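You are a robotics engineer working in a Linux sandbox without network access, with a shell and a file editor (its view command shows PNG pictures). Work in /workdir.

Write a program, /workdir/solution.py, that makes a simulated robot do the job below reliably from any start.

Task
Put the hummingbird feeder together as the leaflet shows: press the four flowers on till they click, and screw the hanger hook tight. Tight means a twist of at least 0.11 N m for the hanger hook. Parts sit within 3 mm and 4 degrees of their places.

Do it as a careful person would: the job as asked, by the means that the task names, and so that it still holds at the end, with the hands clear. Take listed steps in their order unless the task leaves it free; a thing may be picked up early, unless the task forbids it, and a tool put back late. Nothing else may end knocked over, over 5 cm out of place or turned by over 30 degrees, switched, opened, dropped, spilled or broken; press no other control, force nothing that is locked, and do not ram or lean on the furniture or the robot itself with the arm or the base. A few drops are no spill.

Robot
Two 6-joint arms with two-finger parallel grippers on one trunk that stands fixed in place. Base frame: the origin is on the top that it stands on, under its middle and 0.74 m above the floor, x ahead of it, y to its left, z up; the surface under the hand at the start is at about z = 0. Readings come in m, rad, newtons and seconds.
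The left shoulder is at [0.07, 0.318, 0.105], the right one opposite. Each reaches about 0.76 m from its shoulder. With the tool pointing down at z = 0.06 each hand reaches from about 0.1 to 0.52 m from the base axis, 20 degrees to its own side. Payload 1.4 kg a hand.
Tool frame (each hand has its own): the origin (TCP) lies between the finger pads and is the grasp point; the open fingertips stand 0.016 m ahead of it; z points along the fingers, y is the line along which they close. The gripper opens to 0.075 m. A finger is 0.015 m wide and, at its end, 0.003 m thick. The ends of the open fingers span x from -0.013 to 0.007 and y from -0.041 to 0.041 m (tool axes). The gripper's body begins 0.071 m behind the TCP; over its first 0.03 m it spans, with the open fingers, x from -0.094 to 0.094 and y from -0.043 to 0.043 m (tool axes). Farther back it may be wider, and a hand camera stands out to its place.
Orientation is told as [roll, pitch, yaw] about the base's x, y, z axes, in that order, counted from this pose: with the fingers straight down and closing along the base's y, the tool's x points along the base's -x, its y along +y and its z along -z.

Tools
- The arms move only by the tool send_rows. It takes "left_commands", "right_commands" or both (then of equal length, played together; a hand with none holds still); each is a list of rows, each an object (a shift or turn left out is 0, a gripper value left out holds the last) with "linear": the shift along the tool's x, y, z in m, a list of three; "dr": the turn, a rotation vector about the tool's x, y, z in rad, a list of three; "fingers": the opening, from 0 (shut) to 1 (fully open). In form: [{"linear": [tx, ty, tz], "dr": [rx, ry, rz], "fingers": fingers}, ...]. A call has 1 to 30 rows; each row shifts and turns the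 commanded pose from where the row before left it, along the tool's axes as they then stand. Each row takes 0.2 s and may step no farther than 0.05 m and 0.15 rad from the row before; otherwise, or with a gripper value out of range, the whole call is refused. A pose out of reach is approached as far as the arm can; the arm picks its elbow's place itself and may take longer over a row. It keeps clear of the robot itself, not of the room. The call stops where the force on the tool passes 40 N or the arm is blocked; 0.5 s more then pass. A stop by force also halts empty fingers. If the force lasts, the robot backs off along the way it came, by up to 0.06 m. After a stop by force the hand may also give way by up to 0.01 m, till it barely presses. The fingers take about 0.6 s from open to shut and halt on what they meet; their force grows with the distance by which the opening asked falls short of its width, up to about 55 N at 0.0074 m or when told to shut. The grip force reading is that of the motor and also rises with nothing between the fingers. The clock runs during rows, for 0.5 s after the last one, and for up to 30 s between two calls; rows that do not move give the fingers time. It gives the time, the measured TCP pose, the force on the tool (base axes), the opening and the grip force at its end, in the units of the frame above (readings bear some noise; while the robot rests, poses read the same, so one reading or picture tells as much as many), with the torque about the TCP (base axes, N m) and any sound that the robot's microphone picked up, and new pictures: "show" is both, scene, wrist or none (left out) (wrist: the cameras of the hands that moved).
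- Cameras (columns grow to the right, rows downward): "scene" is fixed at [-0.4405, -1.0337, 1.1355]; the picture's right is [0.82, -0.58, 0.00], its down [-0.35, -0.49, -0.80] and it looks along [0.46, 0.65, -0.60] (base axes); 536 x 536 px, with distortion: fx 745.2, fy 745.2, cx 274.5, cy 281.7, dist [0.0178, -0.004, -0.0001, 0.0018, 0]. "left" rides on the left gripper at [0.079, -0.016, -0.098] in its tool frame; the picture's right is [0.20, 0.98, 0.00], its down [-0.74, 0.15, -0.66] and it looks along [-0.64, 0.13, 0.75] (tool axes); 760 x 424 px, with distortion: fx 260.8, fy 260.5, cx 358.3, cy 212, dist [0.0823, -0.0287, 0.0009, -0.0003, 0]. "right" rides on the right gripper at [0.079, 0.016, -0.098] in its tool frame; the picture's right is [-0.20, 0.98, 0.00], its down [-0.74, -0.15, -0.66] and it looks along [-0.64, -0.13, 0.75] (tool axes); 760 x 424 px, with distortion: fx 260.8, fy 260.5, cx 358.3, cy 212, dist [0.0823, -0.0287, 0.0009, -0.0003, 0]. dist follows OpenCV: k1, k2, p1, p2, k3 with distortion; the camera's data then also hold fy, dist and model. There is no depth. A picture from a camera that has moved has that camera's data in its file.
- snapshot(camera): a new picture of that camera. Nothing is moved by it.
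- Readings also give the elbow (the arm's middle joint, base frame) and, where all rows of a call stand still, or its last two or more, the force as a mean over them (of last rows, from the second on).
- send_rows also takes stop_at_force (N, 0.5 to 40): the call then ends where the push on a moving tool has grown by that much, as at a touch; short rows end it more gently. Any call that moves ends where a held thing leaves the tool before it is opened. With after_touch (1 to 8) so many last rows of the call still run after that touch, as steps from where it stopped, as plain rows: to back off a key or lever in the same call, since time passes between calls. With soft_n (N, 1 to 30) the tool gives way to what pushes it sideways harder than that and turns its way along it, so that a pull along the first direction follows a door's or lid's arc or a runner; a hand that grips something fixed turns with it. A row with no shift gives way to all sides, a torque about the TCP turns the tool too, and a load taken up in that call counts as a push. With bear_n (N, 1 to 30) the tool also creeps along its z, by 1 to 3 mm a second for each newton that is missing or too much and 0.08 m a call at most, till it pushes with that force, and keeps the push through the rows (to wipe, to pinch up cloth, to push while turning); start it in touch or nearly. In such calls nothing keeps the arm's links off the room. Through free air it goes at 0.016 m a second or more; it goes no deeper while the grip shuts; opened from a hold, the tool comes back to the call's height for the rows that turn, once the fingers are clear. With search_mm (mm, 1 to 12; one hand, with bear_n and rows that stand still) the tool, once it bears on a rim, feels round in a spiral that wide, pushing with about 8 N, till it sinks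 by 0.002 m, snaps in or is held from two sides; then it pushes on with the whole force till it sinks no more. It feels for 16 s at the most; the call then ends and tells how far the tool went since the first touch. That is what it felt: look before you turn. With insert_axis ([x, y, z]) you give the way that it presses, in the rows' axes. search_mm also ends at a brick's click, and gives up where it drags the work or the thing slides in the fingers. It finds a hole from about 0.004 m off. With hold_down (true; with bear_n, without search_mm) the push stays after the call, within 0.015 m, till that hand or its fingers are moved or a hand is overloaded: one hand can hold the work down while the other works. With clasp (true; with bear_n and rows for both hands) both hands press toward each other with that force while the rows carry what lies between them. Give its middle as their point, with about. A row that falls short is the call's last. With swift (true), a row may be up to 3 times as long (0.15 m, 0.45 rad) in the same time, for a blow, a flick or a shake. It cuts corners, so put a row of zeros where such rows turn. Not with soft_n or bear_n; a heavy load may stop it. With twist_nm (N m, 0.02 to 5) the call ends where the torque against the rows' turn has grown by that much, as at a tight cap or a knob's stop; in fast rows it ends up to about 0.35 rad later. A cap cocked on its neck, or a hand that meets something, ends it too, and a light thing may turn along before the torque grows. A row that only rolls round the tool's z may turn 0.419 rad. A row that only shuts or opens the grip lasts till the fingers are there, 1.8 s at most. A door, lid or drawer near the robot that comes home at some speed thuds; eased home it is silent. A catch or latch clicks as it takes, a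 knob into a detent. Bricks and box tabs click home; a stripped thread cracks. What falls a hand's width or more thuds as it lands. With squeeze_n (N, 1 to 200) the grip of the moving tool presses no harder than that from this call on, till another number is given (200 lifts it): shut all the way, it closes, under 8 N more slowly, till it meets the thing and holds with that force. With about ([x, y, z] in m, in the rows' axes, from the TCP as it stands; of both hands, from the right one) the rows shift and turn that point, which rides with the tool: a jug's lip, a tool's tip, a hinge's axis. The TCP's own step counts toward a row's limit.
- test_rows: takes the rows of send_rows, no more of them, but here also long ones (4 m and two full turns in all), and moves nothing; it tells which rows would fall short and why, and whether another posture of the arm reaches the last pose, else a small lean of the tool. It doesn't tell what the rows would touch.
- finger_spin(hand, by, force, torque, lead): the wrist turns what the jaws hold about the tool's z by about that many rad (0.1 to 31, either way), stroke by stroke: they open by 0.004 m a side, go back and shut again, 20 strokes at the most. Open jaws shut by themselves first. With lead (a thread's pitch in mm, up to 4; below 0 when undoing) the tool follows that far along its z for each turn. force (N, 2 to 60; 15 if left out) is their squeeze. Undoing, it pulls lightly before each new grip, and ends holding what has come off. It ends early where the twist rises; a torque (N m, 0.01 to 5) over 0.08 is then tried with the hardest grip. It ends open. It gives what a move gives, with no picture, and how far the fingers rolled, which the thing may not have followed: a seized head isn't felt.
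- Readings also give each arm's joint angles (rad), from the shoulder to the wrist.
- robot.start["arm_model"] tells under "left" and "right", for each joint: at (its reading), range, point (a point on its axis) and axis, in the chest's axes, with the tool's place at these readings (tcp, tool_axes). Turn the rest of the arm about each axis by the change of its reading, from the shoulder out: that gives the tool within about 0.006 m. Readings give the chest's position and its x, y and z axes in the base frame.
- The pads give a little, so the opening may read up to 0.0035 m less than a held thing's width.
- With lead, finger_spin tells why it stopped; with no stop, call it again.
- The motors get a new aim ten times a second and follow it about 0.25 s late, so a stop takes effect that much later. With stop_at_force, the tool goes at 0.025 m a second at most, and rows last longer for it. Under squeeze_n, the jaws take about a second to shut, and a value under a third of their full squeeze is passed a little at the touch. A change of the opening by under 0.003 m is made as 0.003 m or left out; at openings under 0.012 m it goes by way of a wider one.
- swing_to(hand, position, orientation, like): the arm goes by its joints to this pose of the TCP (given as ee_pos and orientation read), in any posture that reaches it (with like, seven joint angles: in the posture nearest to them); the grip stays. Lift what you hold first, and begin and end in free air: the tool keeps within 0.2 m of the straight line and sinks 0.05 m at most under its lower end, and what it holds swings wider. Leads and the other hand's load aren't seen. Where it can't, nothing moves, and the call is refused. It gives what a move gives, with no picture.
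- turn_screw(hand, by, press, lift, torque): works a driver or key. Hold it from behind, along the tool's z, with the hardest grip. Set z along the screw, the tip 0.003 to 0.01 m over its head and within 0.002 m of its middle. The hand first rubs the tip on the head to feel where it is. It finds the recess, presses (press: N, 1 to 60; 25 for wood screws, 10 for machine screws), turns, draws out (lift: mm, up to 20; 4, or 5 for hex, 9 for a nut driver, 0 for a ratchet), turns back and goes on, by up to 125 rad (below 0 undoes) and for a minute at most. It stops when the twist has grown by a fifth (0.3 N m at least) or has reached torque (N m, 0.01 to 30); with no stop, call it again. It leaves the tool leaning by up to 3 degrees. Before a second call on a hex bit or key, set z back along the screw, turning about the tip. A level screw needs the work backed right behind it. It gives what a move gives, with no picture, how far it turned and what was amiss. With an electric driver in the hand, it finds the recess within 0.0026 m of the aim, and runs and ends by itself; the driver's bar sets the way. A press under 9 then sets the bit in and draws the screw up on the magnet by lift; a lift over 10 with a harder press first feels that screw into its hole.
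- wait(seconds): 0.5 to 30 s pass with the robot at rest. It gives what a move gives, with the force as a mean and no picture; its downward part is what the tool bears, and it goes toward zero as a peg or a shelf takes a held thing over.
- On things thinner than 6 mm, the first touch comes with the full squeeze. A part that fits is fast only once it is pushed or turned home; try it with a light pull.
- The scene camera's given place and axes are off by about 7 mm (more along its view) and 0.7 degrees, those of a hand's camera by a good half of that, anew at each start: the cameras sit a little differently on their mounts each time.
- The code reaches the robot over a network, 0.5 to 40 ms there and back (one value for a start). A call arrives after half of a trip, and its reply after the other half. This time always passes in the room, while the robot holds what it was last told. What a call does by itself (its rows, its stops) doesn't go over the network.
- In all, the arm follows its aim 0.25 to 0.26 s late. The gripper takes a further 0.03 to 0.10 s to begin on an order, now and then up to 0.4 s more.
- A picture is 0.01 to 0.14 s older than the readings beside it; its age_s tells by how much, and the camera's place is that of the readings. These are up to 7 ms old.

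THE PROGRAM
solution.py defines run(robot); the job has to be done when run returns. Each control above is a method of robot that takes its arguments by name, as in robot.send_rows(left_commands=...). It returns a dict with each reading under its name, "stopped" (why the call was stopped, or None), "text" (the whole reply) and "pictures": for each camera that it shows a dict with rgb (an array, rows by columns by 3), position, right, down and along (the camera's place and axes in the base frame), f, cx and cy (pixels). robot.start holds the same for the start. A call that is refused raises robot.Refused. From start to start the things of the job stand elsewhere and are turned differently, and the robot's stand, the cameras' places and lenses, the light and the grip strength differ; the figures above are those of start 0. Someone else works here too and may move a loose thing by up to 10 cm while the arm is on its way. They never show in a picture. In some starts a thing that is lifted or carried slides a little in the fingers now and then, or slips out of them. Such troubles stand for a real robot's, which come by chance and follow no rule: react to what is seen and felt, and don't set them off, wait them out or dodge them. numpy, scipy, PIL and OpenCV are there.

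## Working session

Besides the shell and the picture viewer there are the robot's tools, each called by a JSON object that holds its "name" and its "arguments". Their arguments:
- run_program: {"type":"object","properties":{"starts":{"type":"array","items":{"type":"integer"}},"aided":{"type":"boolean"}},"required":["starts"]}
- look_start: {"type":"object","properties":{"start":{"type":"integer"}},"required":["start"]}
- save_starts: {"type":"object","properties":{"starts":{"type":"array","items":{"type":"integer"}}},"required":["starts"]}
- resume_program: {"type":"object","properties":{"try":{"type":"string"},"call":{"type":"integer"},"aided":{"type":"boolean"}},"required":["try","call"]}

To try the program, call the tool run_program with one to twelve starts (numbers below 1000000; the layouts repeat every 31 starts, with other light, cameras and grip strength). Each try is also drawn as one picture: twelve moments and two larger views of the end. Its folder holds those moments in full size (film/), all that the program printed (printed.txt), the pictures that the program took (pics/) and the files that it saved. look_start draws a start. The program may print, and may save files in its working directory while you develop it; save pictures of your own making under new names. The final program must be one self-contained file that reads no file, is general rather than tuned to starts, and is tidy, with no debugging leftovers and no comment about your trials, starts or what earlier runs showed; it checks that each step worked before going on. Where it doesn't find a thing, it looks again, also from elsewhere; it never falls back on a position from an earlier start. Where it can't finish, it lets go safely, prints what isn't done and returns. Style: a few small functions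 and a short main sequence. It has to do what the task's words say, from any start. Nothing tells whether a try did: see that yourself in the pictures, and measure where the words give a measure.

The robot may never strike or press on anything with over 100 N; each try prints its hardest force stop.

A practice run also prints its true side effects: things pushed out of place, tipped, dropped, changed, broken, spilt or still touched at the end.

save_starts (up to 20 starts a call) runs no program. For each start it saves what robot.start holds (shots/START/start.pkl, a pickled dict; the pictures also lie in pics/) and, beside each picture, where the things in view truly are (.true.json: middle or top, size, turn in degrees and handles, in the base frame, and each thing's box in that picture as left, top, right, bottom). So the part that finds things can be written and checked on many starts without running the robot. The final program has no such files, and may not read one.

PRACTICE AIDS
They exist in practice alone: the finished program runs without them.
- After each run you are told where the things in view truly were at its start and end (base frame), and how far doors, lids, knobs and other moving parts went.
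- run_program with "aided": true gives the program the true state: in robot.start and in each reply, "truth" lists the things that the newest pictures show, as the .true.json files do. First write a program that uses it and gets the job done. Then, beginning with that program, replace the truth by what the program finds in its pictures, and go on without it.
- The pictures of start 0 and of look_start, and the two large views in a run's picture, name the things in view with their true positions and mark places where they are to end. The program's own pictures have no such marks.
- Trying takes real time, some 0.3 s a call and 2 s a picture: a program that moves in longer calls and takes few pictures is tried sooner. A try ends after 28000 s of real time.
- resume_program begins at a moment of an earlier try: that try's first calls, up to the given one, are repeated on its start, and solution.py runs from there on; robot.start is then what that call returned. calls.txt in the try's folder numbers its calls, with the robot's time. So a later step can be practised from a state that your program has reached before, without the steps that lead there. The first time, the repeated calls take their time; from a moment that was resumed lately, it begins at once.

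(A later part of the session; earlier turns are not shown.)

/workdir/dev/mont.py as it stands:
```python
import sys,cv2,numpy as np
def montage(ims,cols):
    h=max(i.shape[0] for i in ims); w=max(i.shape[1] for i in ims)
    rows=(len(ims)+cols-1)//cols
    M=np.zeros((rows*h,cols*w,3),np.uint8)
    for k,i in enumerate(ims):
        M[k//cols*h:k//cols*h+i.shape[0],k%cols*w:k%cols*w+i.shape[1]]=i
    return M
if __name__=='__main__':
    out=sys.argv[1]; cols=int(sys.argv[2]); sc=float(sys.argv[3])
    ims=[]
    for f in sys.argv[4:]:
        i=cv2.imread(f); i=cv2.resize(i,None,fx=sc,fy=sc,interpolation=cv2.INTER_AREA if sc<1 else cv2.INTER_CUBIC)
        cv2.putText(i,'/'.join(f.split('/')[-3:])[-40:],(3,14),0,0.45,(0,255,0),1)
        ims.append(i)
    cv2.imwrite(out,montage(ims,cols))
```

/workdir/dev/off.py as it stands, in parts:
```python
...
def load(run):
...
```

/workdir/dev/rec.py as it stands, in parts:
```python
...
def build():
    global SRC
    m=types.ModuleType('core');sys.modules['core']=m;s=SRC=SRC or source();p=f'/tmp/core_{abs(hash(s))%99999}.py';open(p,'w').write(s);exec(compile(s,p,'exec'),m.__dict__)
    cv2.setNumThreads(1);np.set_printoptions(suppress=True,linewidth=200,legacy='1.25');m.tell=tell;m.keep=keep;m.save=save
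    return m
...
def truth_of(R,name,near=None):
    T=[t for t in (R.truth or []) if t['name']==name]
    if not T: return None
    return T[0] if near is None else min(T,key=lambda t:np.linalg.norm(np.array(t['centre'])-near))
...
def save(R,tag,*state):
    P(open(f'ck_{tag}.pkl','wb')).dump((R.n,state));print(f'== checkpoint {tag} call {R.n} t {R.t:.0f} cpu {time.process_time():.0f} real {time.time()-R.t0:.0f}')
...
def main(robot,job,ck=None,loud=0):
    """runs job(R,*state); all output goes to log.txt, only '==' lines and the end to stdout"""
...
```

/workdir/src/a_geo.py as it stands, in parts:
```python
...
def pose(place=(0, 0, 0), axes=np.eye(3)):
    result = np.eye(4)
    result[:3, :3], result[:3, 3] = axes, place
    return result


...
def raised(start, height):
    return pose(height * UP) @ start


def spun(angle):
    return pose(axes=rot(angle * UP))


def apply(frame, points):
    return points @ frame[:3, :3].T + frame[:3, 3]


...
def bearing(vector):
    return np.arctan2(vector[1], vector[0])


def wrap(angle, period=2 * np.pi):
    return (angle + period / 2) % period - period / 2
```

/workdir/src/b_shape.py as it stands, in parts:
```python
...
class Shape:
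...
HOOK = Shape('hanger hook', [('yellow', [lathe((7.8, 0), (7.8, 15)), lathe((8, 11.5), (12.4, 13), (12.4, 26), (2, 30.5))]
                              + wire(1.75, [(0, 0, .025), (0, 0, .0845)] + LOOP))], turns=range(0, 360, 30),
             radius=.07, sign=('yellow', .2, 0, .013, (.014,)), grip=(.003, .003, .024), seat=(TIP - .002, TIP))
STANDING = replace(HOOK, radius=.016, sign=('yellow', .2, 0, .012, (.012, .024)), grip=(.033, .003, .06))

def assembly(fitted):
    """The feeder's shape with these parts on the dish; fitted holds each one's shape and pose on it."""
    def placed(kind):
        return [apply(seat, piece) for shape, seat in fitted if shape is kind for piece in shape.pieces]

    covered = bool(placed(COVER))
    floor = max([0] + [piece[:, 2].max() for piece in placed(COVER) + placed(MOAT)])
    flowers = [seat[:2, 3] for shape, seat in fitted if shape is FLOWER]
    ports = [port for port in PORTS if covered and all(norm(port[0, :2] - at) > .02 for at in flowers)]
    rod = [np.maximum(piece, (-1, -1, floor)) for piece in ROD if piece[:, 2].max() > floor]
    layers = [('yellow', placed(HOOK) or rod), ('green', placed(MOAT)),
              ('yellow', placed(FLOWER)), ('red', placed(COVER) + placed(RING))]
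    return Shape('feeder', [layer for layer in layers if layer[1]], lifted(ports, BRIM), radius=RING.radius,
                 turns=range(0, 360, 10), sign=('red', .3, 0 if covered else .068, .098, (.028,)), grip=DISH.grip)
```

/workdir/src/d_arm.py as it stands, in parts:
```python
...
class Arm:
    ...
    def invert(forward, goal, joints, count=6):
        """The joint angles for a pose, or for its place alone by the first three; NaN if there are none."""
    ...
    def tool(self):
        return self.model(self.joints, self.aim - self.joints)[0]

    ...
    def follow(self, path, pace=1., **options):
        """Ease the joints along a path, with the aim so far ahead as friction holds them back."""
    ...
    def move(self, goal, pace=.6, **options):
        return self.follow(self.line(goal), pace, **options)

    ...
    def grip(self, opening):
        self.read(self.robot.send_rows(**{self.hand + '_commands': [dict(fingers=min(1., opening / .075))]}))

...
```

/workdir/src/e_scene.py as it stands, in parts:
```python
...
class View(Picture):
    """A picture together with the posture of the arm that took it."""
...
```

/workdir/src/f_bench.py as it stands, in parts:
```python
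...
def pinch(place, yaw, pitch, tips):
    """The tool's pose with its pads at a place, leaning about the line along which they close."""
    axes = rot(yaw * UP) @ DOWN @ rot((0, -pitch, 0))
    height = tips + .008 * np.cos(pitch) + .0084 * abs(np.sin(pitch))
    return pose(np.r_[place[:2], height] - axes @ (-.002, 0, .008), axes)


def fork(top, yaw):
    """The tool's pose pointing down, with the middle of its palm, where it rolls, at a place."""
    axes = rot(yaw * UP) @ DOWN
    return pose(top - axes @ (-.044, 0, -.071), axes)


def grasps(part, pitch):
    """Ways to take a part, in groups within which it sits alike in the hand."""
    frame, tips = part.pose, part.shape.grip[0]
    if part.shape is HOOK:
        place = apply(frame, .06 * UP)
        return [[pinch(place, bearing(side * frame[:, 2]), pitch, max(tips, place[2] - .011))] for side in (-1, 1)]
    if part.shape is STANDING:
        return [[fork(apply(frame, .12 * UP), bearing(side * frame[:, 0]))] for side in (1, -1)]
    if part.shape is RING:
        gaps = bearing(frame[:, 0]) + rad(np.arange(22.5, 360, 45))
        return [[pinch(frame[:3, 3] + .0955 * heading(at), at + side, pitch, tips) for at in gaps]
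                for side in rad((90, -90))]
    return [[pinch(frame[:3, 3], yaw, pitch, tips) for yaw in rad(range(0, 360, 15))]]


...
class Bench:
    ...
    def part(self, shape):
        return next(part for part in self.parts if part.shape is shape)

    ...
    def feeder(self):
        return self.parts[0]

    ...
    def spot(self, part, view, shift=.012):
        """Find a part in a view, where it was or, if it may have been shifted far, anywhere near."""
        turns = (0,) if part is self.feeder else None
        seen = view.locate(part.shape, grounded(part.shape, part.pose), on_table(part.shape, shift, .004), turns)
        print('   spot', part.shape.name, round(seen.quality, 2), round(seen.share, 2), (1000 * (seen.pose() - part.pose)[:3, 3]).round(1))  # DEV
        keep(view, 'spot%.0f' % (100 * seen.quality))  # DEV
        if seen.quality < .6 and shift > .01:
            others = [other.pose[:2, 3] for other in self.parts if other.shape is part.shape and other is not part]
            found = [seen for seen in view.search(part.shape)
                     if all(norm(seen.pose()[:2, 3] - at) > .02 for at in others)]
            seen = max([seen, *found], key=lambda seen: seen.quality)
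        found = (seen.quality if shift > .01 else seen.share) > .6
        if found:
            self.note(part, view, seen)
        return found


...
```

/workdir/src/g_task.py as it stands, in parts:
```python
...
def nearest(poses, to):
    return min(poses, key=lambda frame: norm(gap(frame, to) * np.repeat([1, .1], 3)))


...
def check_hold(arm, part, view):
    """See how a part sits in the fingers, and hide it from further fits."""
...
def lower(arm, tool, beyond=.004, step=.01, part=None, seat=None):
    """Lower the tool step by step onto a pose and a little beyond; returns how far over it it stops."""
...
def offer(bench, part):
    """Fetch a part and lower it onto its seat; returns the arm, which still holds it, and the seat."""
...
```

```bash
cd /workdir; cut -c1-200 runs/017_start29/log.txt; ls runs/017_start29/pics/*.png | tail -5
```

```text
 take hanger hook right cost 0.78 pitch 33 [1.04 0.88 1.02 0.64 1.66 0.09]
   vantage [0.04 0.   0.  ] -0.91
   spot hanger hook 0.89 0.89 [ 1.2  5.6 -2.3]
  [176 254s] down 24 e[-0.4 -0.8  2.3] 0.1d f[ 6 13  1] w23.5 
  [177 255s] down 12 e[-1.1 -1.9 -4.5] 0.6d f[1 1 4] w23.5 
  [178 256s] down 0 e[-2.4 -2.  -4.2] 1.1d f[-5 -9  4] w23.5 
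  [179 257s] shut e[-1.7 -0.2 -3.7] 0.8d f[-2 -5  4] w2.9 
   held 0.91 [-1.3  0.8  0.8 13.3  4.7 -9.4]
  [188 278s] down 28 e[-1.4 -0.4 -4.3] 1.1d f[2 1 2] w2.9 | true z 26 tilt 0
  [189 279s] down 12 e[-1.3 -0.2 -4.1] 1.0d f[-2  0  4] w2.9 | true z 11 tilt 0
  [190 281s] down -3 e[ 0.4  0.1 -0.1] 0.7d f[-2 -1  5] w2.9 | true z 0 tilt 2
(([0.344, -0.363, 0.059], 173.0, 0, 0.0), ([0.255, -0.177], 61.0, 0)) [[-0.986 -0.168  0.     0.329]
 [ 0.168 -0.986  0.    -0.37 ]
 [ 0.     0.     1.    -0.   ]
 [ 0.     0.     0.     1.   ]]
== checkpoint stood call 192 t 284 cpu 2 real 50
0.35395747992710336 right
   vantage [0. 0. 0.] -0.9
   spot hanger hook 0.91 0.91 [ 1.7 -3.7 -0.1]
   spot hanger hook 0.98 0.98 [-0.7 -0.  -0.7]
(([0.344, -0.363, 0.059], 173.0, 0, 0.0), ([0.255, -0.177], 61.0, 0)) [[-0.117  0.993  0.     0.329]
 [-0.993 -0.117  0.002 -0.373]
 [ 0.002 -0.     1.    -0.   ]
 [ 0.     0.     0.     1.   ]]
== checkpoint over call 201 t 297 cpu 2 real 64
runs/017_start29/pics/196_right.png
runs/017_start29/pics/203_right.png
runs/017_start29/pics/218_right.png
runs/017_start29/pics/229_right.png
runs/017_start29/pics/233_right.png
```

```bash
cd /workdir && python dev/mont.py dev/a.png 2 1 runs/017_start29/pics/{203,218,229,233}_right.png && echo ok
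```

```text
ok
```

View /workdir/dev/a.png

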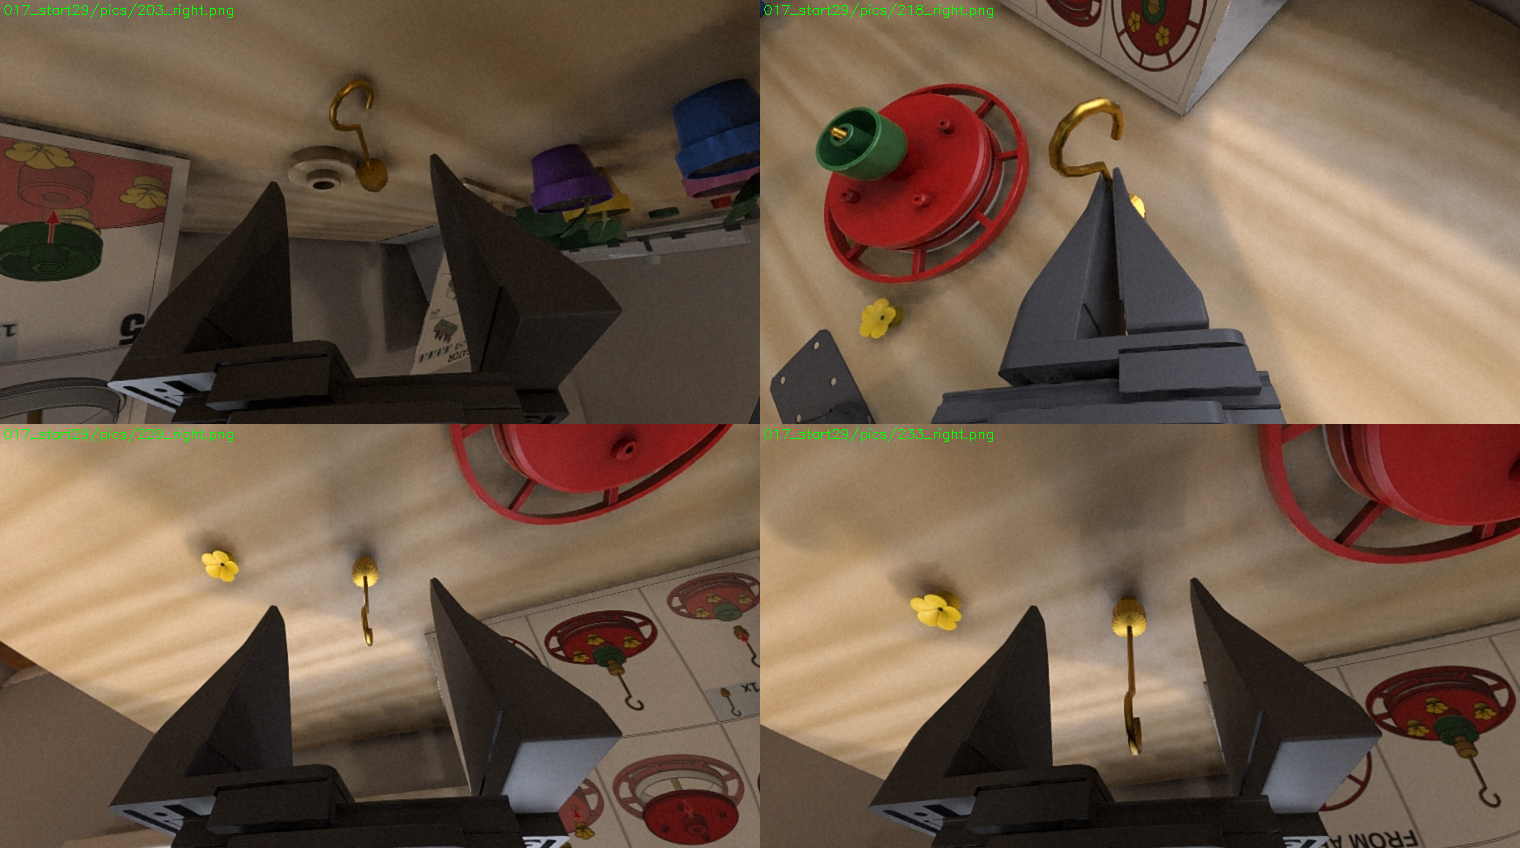

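```bash
cd /workdir && cat > solution.py <<'E'
import sys; sys.path.insert(0,'/workdir/dev')
import rec
C=rec.build();from core import *
rec.LIMIT[0]=150
def tr(R): 
    h=rec.truth_of(R,'hanger hook');d=rec.truth_of(R,'nectar dish')
    return (h and (h['centre'],h['yaw'],h['tilt'],h['foot_top_z'][0]),d and (d['centre'][:2],d['yaw'],d['tilt']))
def job(R,B,arm,g):
    hook=B.part(STANDING);g=nearest(np.concatenate(grasps(hook,0)),g)
    lower(arm,g,.0,.01,hook);v=View(arm);print(tr(R))
    arm.grip(0);v=View(arm);print(arm.opening,tr(R))
    arm.move(raised(g,.03));v=View(arm);print(arm.opening,tr(R))
    arm.move(raised(g,.0));arm.grip(.06);v=View(arm);print(arm.opening,tr(R))
    lower(arm,g,.02,.005,hook);v=View(arm);print(tr(R))
    arm.grip(0);v=View(arm);print(arm.opening,tr(R))
    arm.move(raised(g,.03));v=View(arm);print(arm.opening,tr(R))
def run(robot):
    rec.main(robot,job,'/workdir/runs/017_start29/ck_over.pkl')
E
```

```text
(no output)
```

{"name": "resume_program", "arguments": {"try": "017_start29", "call": 201, "aided": true}}

```text
start 29: the program ran to its end; ended at 332 s after 28 calls; force stops 0; side effects: hf hanger is still touched; picture: runs/018_start29/film.png
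truly, at the start (base frame, m): nectar dish middle [0.307, -0.22, 0.048], turned 62.0 degrees; perch ring middle [0.308, 0.002, 0.006], turned -87.0 degrees; feeder cover middle [0.411, -0.469, 0.015], turned 3.0 degrees; ant moat middle [0.065, -0.089, 0.013], turned -171.0 degrees; feeder flower middle [0.148, -0.248, 0.008], turned -89.0 degrees; feeder flower middle [0.174, -0.451, 0.008], turned 106.0 degrees; feeder flower middle [0.103, -0.536, 0.008], turned 165.0 degrees; feeder flower middle [0.294, -0.484, 0.008], turned 34.0 degrees; hanger hook middle [0.367, 0.19, 0.011], turned -42.0 degrees; yellow plant label middle [0.391, 0.35, 0.03], turned -90.0 degrees; pink plant label middle [0.389, 0.39, 0.03], turned -90.0 degrees; purple pot middle [0.302, 0.362, 0.037], turned -90.0 degrees; hook block middle [0.416, 0.186, 0.01], turned -102.0 degrees; purple plant label middle [0.389, 0.43, 0.03], turned -90.0 degrees; label stand middle [0.39, 0.41, 0.011], turned -90.0 degrees; blue plant label middle [0.389, 0.47, 0.03], turned -90.0 degrees
truly, at the end (base frame, m): nectar dish middle [0.255, -0.177, 0.048], turned 61.0 degrees; perch ring middle [0.256, -0.178, 0.024], turned -83.0 degrees; feeder cover middle [0.256, -0.177, 0.05], turned 36.0 degrees; ant moat middle [0.255, -0.177, 0.077], turned 59.0 degrees; feeder flower middle [0.148, -0.248, 0.008], turned -89.0 degrees; feeder flower middle [0.174, -0.451, 0.008], turned 106.0 degrees; feeder flower middle [0.103, -0.536, 0.008], turned 165.0 degrees; feeder flower middle [0.296, -0.492, 0.008], turned 13.0 degrees; hanger hook middle [0.338, -0.361, 0.083], turned 173.0 degrees; blue pot middle [0.215, 0.362, 0.037], turned -90.0 degrees; purple pot middle [0.302, 0.362, 0.037],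 turned -90.0 degrees; pink pot middle [0.215, 0.45, 0.037], turned -90.0 degrees; yellow pot middle [0.302, 0.45, 0.037], turned -90.0 degrees; yellow plant label middle [0.391, 0.35, 0.03], turned -90.0 degrees; pink plant label middle [0.389, 0.39, 0.03], turned -90.0 degrees; purple plant label middle [0.389, 0.43, 0.03], turned -90.0 degrees

0.0221 (([0.341, -0.362, 0.059], 173.0, 9, -0.001), ([0.255, -0.177], 61.0, 0))
0.0221 (([0.338, -0.361, 0.083], 173.0, 11, 0.023), ([0.255, -0.177], 61.0, 0))
```

```bash
cd /workdir; cut -c1-200 runs/018_start29/log.txt; python dev/mont.py dev/a.png 2 1 $(ls runs/018_start29/pics/*right.png | tail -7 | head -6)
```

```text
  [204 311s] down 20 e[-0.4 -0.1 -1.4] 0.3d f[ 6 -2  1] w74.9 | true z 0 tilt 0
  [205 312s] down 10 e[ 0.3 -0.5 -0.1] 0.4d f[-2  0  3] w74.9 | true z 0 tilt 0
  [206 314s] down -0 e[-0.6 -1.   3.5] 0.3d f[ 0 -1 10] w74.9 | true z 0 tilt 0
(([0.344, -0.363, 0.059], 173.0, 0, 0.0), ([0.255, -0.177], 61.0, 0))
0.0221 (([0.347, -0.364, 0.059], 173.0, 3, 0.0), ([0.255, -0.177], 61.0, 0))
0.0218 (([0.342, -0.362, 0.082], 174.0, 4, 0.022), ([0.255, -0.177], 61.0, 0))
0.06 (([0.331, -0.361, 0.059], 173.0, 2, 0.0), ([0.255, -0.177], 61.0, 0))
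  [220 325s] down -1 e[ 4.3 -2.2  4.5] 0.9d f[ 3 -1 10] w60.0 | true z 0 tilt 1
  [221 326s] down -5 e[ 5.8 -2.2  9.9] 2.1d f[ 5 -2 11] w60.0 | true z 0 tilt 1
(([0.332, -0.361, 0.059], 173.0, 1, 0.0), ([0.255, -0.177], 61.0, 0))
0.0221 (([0.341, -0.362, 0.059], 173.0, 9, -0.001), ([0.255, -0.177], 61.0, 0))
0.0221 (([0.338, -0.361, 0.083], 173.0, 11, 0.023), ([0.255, -0.177], 61.0, 0))
```

View /workdir/dev/a.png

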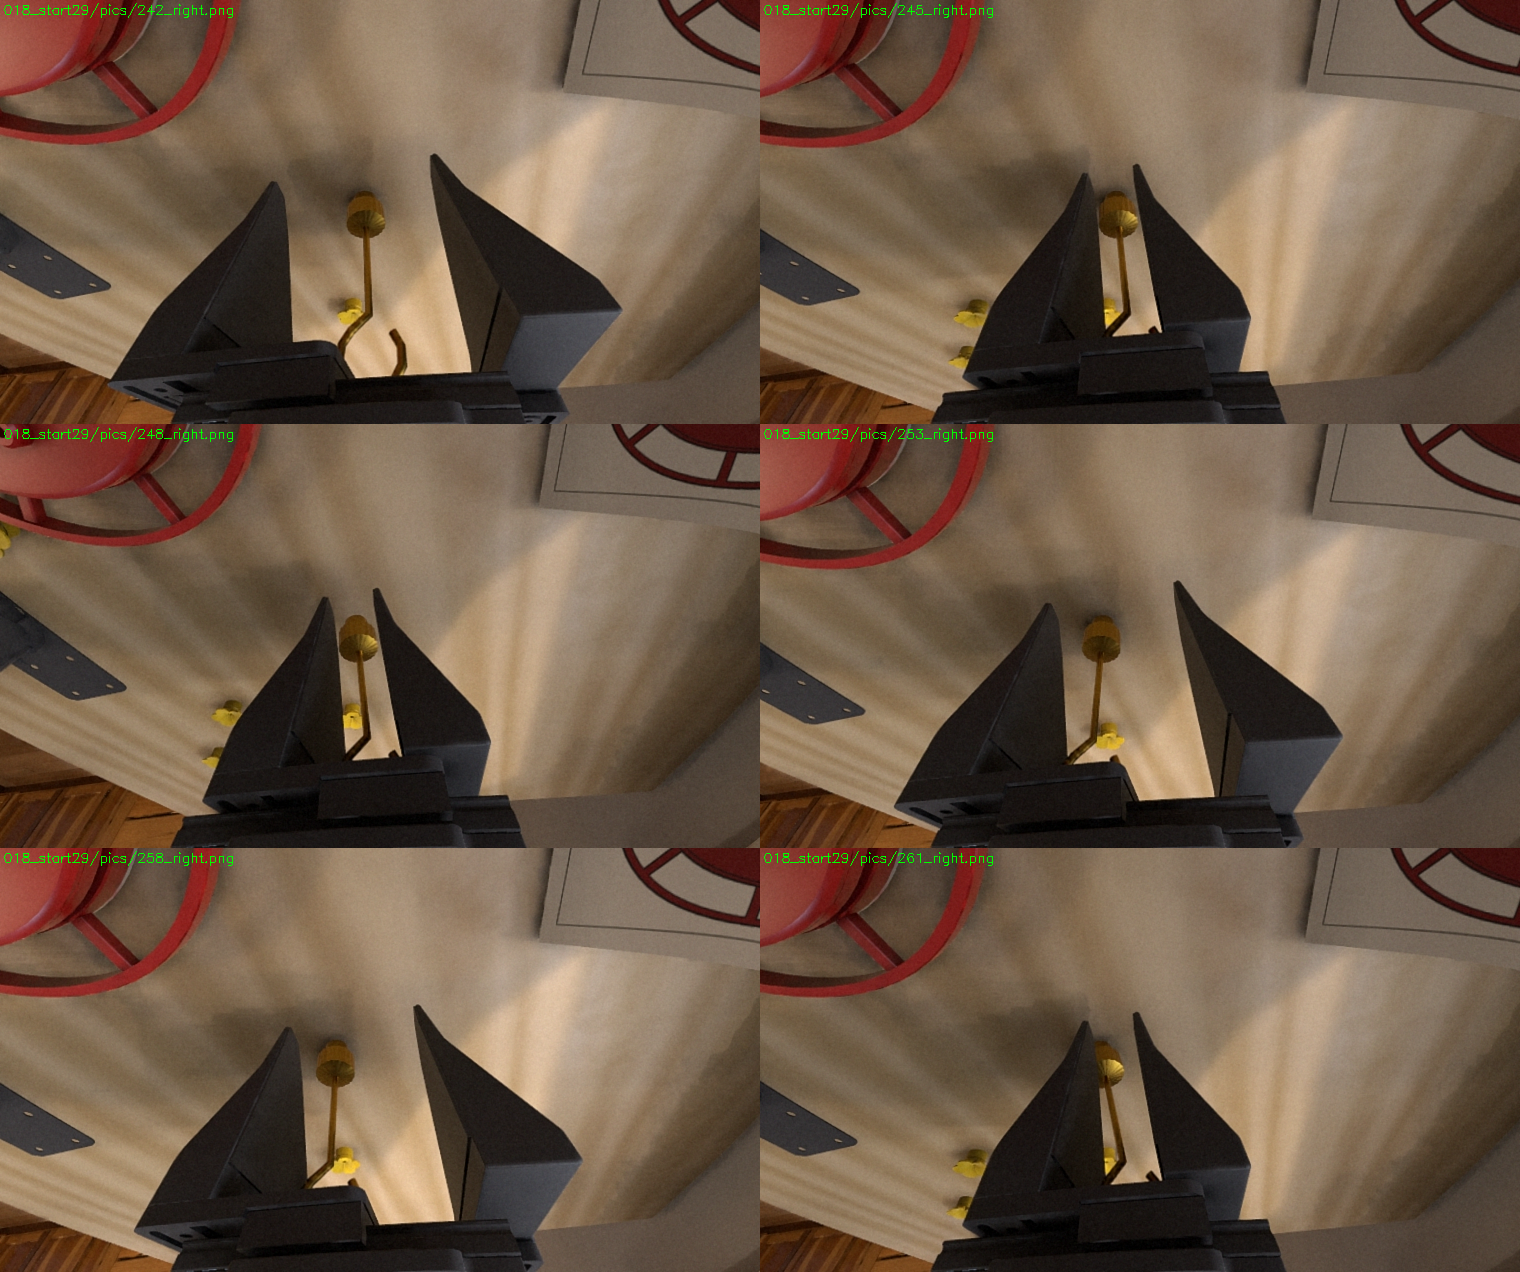

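```bash
cd /workdir && cat > /tmp/e.py <<'E'
import sys;sys.path.insert(0,'/workdir/dev');from ed import *
sub('b_shape.py',"grip=(.033, .003, .06))","grip=(.079, .003, .045))")
sub('f_bench.py',"return [[fork(apply(frame, .12 * UP), bearing(side * frame[:, 0]))] for side in (1, -1)]","return [[pinch(apply(frame, .09 * UP), bearing(side * frame[:, 0]), pitch, tips)] for side in (1, -1)]")
sub('f_bench.py',"(-.044, 0, -.071), axes)","(-.044, 0, -.065), axes)")
sub('f_bench.py',"turns = (0,) if part is self.feeder else None","turns = (0,) if part is self.feeder or shift < .01 else None")
sub('b_shape.py',"placed(HOOK) or rod","placed(STANDING) or rod")
E
python /tmp/e.py; cat > solution.py <<'E'
import sys; sys.path.insert(0,'/workdir/dev')
import rec
C=rec.build();from core import *
rec.LIMIT[0]=150
def tr(R): 
    h=rec.truth_of(R,'hanger hook');d=rec.truth_of(R,'nectar dish')
    return (h and (h['centre'],h['yaw'],h['tilt'],h['foot_top_z'][0]),d and (d['centre'][:2],d['yaw'],d['tilt']))
def job(R,B):
    hook=B.part(STANDING)
    arm,seat=offer(B,hook);v=View(arm);check_hold(arm,hook,v);B.spot(B.feeder,v,.004);print(gap(B.feeder.pose,arm.tool@arm.held).round(4),tr(R))
    rec.save(R,'on',B,arm)
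    arm.grip(.045);v=View(arm);print(tr(R))
    arm.move(raised(arm.tool,.05));v=View(arm);print(tr(R))
def run(robot):
    rec.main(robot,job,'/workdir/runs/017_start29/ck_stood.pkl')
E
```

```text
(no output)
```

{"name": "resume_program", "arguments": {"try": "017_start29", "call": 192, "aided": true}}

```text
start 29: the program ran to its end; ended at 328 s after 38 calls; force stops 0; side effects: none; picture: runs/019_start29/film.png
truly, at the start (base frame, m): nectar dish middle [0.307, -0.22, 0.048], turned 62.0 degrees; perch ring middle [0.308, 0.002, 0.006], turned -87.0 degrees; feeder cover middle [0.411, -0.469, 0.015], turned 3.0 degrees; ant moat middle [0.065, -0.089, 0.013], turned -171.0 degrees; feeder flower middle [0.148, -0.248, 0.008], turned -89.0 degrees; feeder flower middle [0.174, -0.451, 0.008], turned 106.0 degrees; feeder flower middle [0.103, -0.536, 0.008], turned 165.0 degrees; feeder flower middle [0.294, -0.484, 0.008], turned 34.0 degrees; hanger hook middle [0.367, 0.19, 0.011], turned -42.0 degrees; yellow plant label middle [0.391, 0.35, 0.03], turned -90.0 degrees; pink plant label middle [0.389, 0.39, 0.03], turned -90.0 degrees; purple pot middle [0.302, 0.362, 0.037], turned -90.0 degrees; hook block middle [0.416, 0.186, 0.01], turned -102.0 degrees; purple plant label middle [0.389, 0.43, 0.03], turned -90.0 degrees; label stand middle [0.39, 0.41, 0.011], turned -90.0 degrees; blue plant label middle [0.389, 0.47, 0.03], turned -90.0 degrees
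truly, at the end (base frame, m): nectar dish middle [0.255, -0.177, 0.048], turned 61.0 degrees; perch ring middle [0.256, -0.178, 0.024], turned -83.0 degrees; feeder cover middle [0.256, -0.177, 0.05], turned 36.0 degrees; ant moat middle [0.256, -0.177, 0.077], turned 58.0 degrees; feeder flower middle [0.11, -0.273, 0.008], turned -79.0 degrees; feeder flower middle [0.174, -0.451, 0.008], turned 106.0 degrees; feeder flower middle [0.103, -0.536, 0.008], turned 165.0 degrees; feeder flower middle [0.296, -0.492, 0.008], turned 13.0 degrees; hanger hook middle [0.182, -0.242, 0.036], turned 116.0 degrees; blue pot middle [0.215, 0.362, 0.037], turned -90.0 degrees; purple pot middle [0.302, 0.362, 0.037], turned -90.0 degrees; pink pot middle [0.215, 0.45, 0.037], turned -90.0 degrees; yellow pot middle [0.302, 0.45, 0.037], turned -90.0 degrees; yellow plant label middle [0.391, 0.35, 0.03], turned -90.0 degrees; pink plant label middle [0.389, 0.39, 0.03], turned -90.0 degrees; purple plant label middle [0.389, 0.43, 0.03], turned -90.0 degrees
on@223
(([0.182, -0.242, 0.036], 116.0, 127, -0.01), ([0.255, -0.177], 61.0, 0))
(([0.182, -0.242, 0.036], 116.0, 127, -0.01), ([0.255, -0.177], 61.0, 0))
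```

```bash
cd /workdir; cut -c1-200 runs/019_start29/log.txt; python dev/mont.py dev/a.png 2 1 $(ls runs/019_start29/pics/*right.png | tail -6)
```

```text
 take hanger hook right cost 0.69 pitch 20 [-0.21 -0.12  2.04  0.85  1.54 -0.16]
   vantage [0. 0. 0.] -0.98
   spot hanger hook 0.92 0.92 [ 1.3 -3.3 -1.3]
  [203 298s] down 26 e[-1.1 -1.  -1.4] 0.2d f[ 4 -1  2] w45.1 
  [204 300s] down 13 e[-0.7 -0.  -1.8] 0.4d f[-1 -2  3] w45.1 
  [205 301s] down 0 e[ 0.1  0.  -2.2] 0.4d f[-1 -2  4] w45.1 
  [206 302s] shut e[ 0.5  0.4 -2.5] 0.4d f[ 1 -2  6] w3.4 
   vantage [0.   0.06 0.  ] -0.63
   held 0.94 [  0.7   0.7   0.2  -0.2 -10.7  -7.6]
   spot feeder 0.71 0.71 [-0.2  1.5  1.5]
   held 0.83 [  0.2   0.1  -0.2 -11.8  20.  -24.3]
   spot feeder 0.83 0.83 [ 0.5 -1.6  0.2]
  [219 318s] down 5 e[-1.2 -1.5 -2.5] 0.8d f[4 2 4] w3.4 | true z 98 tilt 1 off [-2 -1] dish [0.255, -0.177] t0
  [220 319s] down -4 e[-3.  -2.6  4.2] 0.3d f[3 1 8] w3.4 | true z 96 tilt 0 off [-3 -2] dish [0.255, -0.177] t0
   held 0.89 [  0.1   0.1  -0.1 -38.4  10.3 -92. ]
   spot feeder 0.85 0.85 [-0.5 -0.2 -0.4]
[-0.0026 -0.0018  0.0946 -0.0106  0.0023 -2.7415] (([0.252, -0.179, 0.155], -174.0, 0, 0.096), ([0.255, -0.177], 61.0, 0))
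== checkpoint on call 223 t 321 cpu 1 real 58
(([0.182, -0.242, 0.036], 116.0, 127, -0.01), ([0.255, -0.177], 61.0, 0))
(([0.182, -0.242, 0.036], 116.0, 127, -0.01), ([0.255, -0.177], 61.0, 0))
```

```bash
cd /workdir && cat > solution.py <<'E'
import sys; sys.path.insert(0,'/workdir/dev')
import rec
C=rec.build();from core import *
rec.LIMIT[0]=150
def tr(R): 
    h=rec.truth_of(R,'hanger hook');d=rec.truth_of(R,'nectar dish')
    return (h and (h['centre'],h['yaw'],h['tilt'],h['foot_top_z'][0]),d and (d['centre'][:2],d['yaw'],d['tilt']))
def job(R,B,arm):
    hook=B.part(STANDING);feeder=B.feeder
    def see():
        v=View(arm);check_hold(arm,hook,v);B.spot(feeder,v,.004);d=apply(inv(feeder.pose),(arm.tool@arm.held)[:3,3]);d[2]-=.094;d=feeder.pose[:3,:3]@d
        print('SEE',(d*1e3).round(1),tr(R),arm.reply[arm.hand+'_contact_force']);return d
    d=see()
    for k in range(4):
        arm.move(pose(-d*[1,1,0]-.003*UP)@arm.tool,.3);d=see()
        if norm(d[:2])<.001: break
    rec.save(R,'in',B,arm)
    out=bearing(feeder.pose[:3,3]-arm.base);print('az',np.degrees(wrap(bearing(arm.tool[:,2])-out)))
    for k in range(3):
        c=pose(feeder.pose[:3,3]*[1,1,0]);t=arm.tool
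        try: arm.follow([arm.invert(arm.model,raised(c@spun(-a)@inv(c)@t,-.002),arm.joints) for a in np.linspace(0,.4,5)[1:]],.6)
        except Trouble as e: print(e);break
        see()
    arm.grip(.045);v=View(arm);print(tr(R))
    arm.move(raised(arm.tool,.04));v=View(arm);print(tr(R))
    rec.save(R,'free',B,arm)
def run(robot):
    rec.main(robot,job,'/workdir/runs/019_start29/ck_on.pkl')
E
```

```text
(no output)
```

{"name": "resume_program", "arguments": {"try": "019_start29", "call": 223, "aided": true}}

```text
start 29: the program ran to its end; ended at 356 s after 36 calls; force stops 0; side effects: hf hanger is still touched; picture: runs/020_start29/film.png
truly, at the start (base frame, m): nectar dish middle [0.307, -0.22, 0.048], turned 62.0 degrees; perch ring middle [0.308, 0.002, 0.006], turned -87.0 degrees; feeder cover middle [0.411, -0.469, 0.015], turned 3.0 degrees; ant moat middle [0.065, -0.089, 0.013], turned -171.0 degrees; feeder flower middle [0.148, -0.248, 0.008], turned -89.0 degrees; feeder flower middle [0.174, -0.451, 0.008], turned 106.0 degrees; feeder flower middle [0.103, -0.536, 0.008], turned 165.0 degrees; feeder flower middle [0.294, -0.484, 0.008], turned 34.0 degrees; hanger hook middle [0.367, 0.19, 0.011], turned -42.0 degrees; yellow plant label middle [0.391, 0.35, 0.03], turned -90.0 degrees; pink plant label middle [0.389, 0.39, 0.03], turned -90.0 degrees; purple pot middle [0.302, 0.362, 0.037], turned -90.0 degrees; hook block middle [0.416, 0.186, 0.01], turned -102.0 degrees; purple plant label middle [0.389, 0.43, 0.03], turned -90.0 degrees; label stand middle [0.39, 0.41, 0.011], turned -90.0 degrees; blue plant label middle [0.389, 0.47, 0.03], turned -90.0 degrees
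truly, at the end (base frame, m): nectar dish middle [0.279, -0.155, 0.048], turned 53.0 degrees; perch ring middle [0.279, -0.156, 0.024], turned -91.0 degrees; feeder cover middle [0.278, -0.156, 0.05], turned 29.0 degrees; ant moat middle [0.279, -0.156, 0.077], turned 50.0 degrees; feeder flower middle [0.148, -0.248, 0.008], turned -89.0 degrees; feeder flower middle [0.174, -0.451, 0.008], turned 106.0 degrees; feeder flower middle [0.103, -0.536, 0.008], turned 165.0 degrees; feeder flower middle [0.296, -0.492, 0.008], turned 13.0 degrees; hanger hook middle [0.279, -0.155, 0.153], turned 108.0 degrees; blue pot middle [0.215, 0.362, 0.037], turned -90.0 degrees; purple pot middle [0.302, 0.362, 0.037], turned -90.0 degrees; pink pot middle [0.215, 0.45, 0.037], turned -90.0 degrees; yellow pot middle [0.302, 0.45, 0.037], turned -90.0 degrees; yellow plant label middle [0.391, 0.35, 0.03], turned -90.0 degrees; pink plant label middle [0.389, 0.39, 0.03], turned -90.0 degrees; purple plant label middle [0.389, 0.43, 0.03], turned -90.0 degrees
in@239 free@259
(([0.279, -0.155, 0.153], 108.0, 0, 0.094), ([0.279, -0.155], 53.0, 0))
== checkpoint free call 259 t 356 cpu 2 real 85
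```

```bash
cd /workdir; cut -c1-200 runs/020_start29/log.txt; python dev/mont.py dev/a.png 2 1 $(ls runs/020_start29/pics/*right.png | tail -6)
```

```text
   held 0.87 [  0.1  -0.    0.1 -20.    9.8 -48.7]
   spot feeder 0.84 0.84 [ 0.2 -0.1 -0.1]
SEE [-2.5 -2.3  0.6] (([0.252, -0.179, 0.155], -174.0, 0, 0.096), ([0.255, -0.177], 61.0, 0)) [3.3, 0.5, 7.8]
   held 0.89 [ 0.1 -0.   0.1  3.9  3.1  9.5]
   spot feeder 0.85 0.85 [ 0.2  0.4 -0.1]
SEE [-2.5 -2.2  0.4] (([0.252, -0.179, 0.155], -174.0, 1, 0.096), ([0.255, -0.177], 61.0, 0)) [0.6, -1.0, 10.0]
   held 0.86 [  0.1  -0.   -0.  -37.4  -2.  -97.4]
   spot feeder 0.84 0.84 [ 0.  -0.3  0.1]
SEE [-2.3 -2.2  0.4] (([0.253, -0.179, 0.155], -174.0, 1, 0.096), ([0.256, -0.177], 61.0, 0)) [0.8, 0.2, 10.9]
   held 0.91 [-0.1 -0.   0.  22.  -3.8 53. ]
   spot feeder 0.86 0.86 [-0.2  0.1  0.1]
SEE [-2.1 -2.1  0.4] (([0.253, -0.179, 0.155], -174.0, 1, 0.096), ([0.256, -0.177], 61.0, 0)) [0.8, -1.2, 11.2]
   held 0.89 [ 0.1 -0.   0.  28.1  4.8 75.7]
   spot feeder 0.83 0.83 [-0.1 -0.1  0. ]
SEE [-2.  -2.1  0.3] (([0.253, -0.178, 0.155], -174.0, 1, 0.096), ([0.256, -0.177], 61.0, 0)) [0.7, -0.7, 11.1]
== checkpoint in call 239 t 334 cpu 1 real 33
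az -27.37270393628986
   held 0.85 [ -0.1  -0.   -0.4 -18.7  -8.4 -48.3]
   spot feeder 0.87 0.87 [-0.5 -0.1  1.4]
SEE [ 0.6  0.  -1.7] (([0.253, -0.178, 0.153], 163.0, 1, 0.094), ([0.255, -0.178], 60.0, 1)) [-1.3, -4.0, -3.8]
   held 0.88 [  0.3  -0.4  -0.5 -23.2  -6.3 -77.4]
   spot feeder 0.93 0.93 [ 0.2 -0.9  0.2]
SEE [ 0.3  0.4 -1.4] (([0.253, -0.178, 0.153], 140.0, 1, 0.094), ([0.255, -0.179], 60.0, 1)) [-1.2, -4.0, -0.8]
   held 0.81 [  0.8  -4.3  -0.8  32.9  34.  -31. ]
   spot feeder 0.92 0.92 [ 5.8  5.5 -0.7]
SEE [ 0.4  1.4 -1.1] (([0.261, -0.172, 0.153], 121.0, 0, 0.094), ([0.261, -0.172], 62.0, 0)) [-4.1, -8.5, 0.2]
(([0.261, -0.172, 0.153], 120.0, 0, 0.094), ([0.261, -0.172], 62.0, 0))
(([0.279, -0.155, 0.153], 108.0, 0, 0.094), ([0.279, -0.155], 53.0, 0))
== checkpoint free call 259 t 356 cpu 2 real 85
```

View /workdir/dev/a.png

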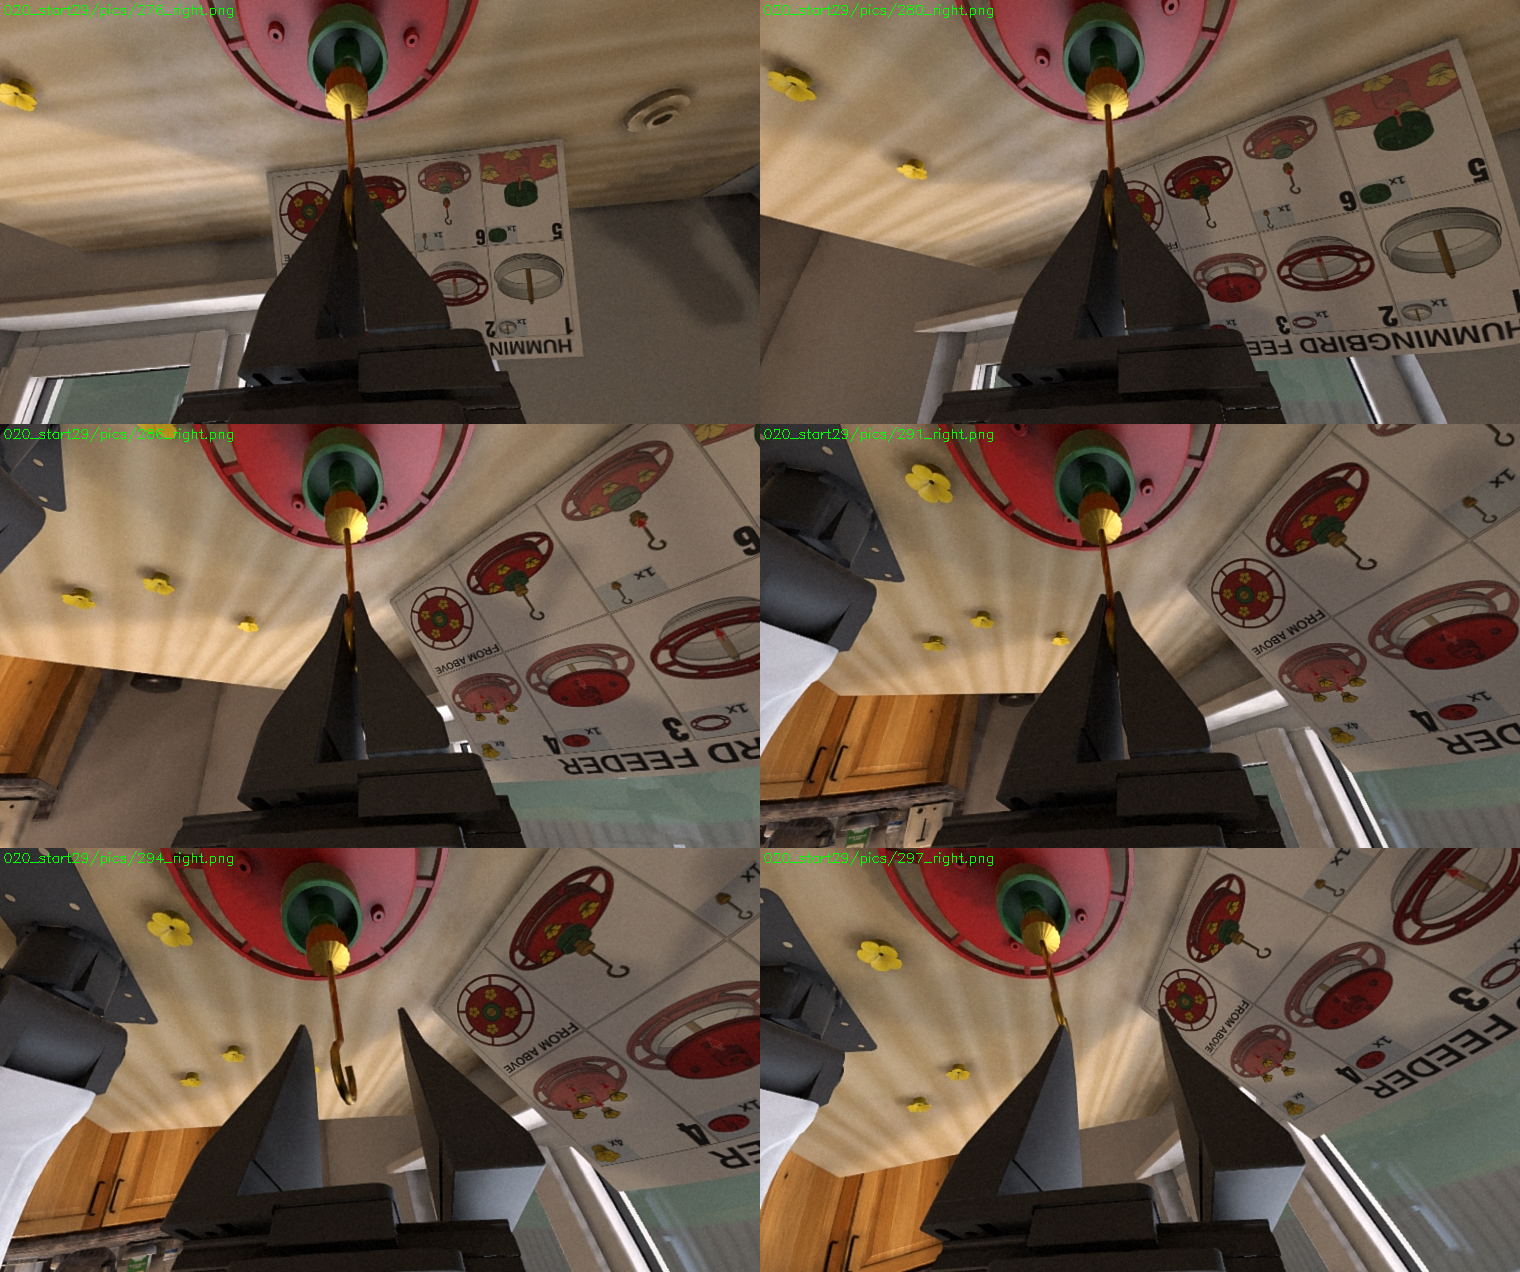

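```bash
cd /workdir && python - <<'E'
import pickle,numpy as np
s,L=pickle.load(open('/workdir/runs/020_start29/log.pkl','rb'))
for k,(n,kw,r) in enumerate(L):
    if n=='send_rows': print(k+224,len(kw['right_commands']),r['right_joint angles'],r['right_ee_pos'],r['right_contact_force'],[l for l in r['text'].split('\n') if not l.startswith(('left','right_','chest','t:','right joints'))])
E
```

```text
226 3 [0.628, -0.288, 0.0, 1.792, 1.304, 1.733, 0.422] [0.2488, -0.1742, 0.1935] [-0.5, -0.5, 9.5] []
230 3 [0.628, -0.288, 0.0, 1.792, 1.302, 1.733, 0.422] [0.249, -0.1742, 0.1935] [0.3, -0.2, 12.8] []
233 3 [0.63, -0.288, 0.0, 1.792, 1.302, 1.735, 0.424] [0.2487, -0.1741, 0.1936] [1.3, -1.7, 10.6] []
237 3 [0.63, -0.29, 0.0, 1.792, 1.3, 1.735, 0.426] [0.2488, -0.174, 0.1936] [0.7, 0.2, 11.4] []
240 11 [0.656, -0.246, 0.0, 1.759, 1.384, 1.843, 0.848] [0.2478, -0.1713, 0.1922] [-0.9, -4.2, -4.5] []
244 11 [0.667, -0.195, 0.0, 1.716, 1.499, 1.899, 1.267] [0.2472, -0.1701, 0.1914] [-2.0, -4.7, -1.7] []
250 11 [0.67, -0.143, 0.0, 1.677, 1.559, 1.904, 1.62] [0.2553, -0.1615, 0.1904] [-4.5, -8.5, 0.7] []
254 1 [0.672, -0.129, 0.0, 1.676, 1.553, 1.904, 1.707] [0.2608, -0.1577, 0.1882] [-2.8, -4.5, -4.5] []
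257 7 [0.661, -0.079, 0.0, 1.461, 1.552, 1.895, 1.705] [0.2922, -0.1344, 0.2342] [-5.1, -2.4, -5.9] []
```

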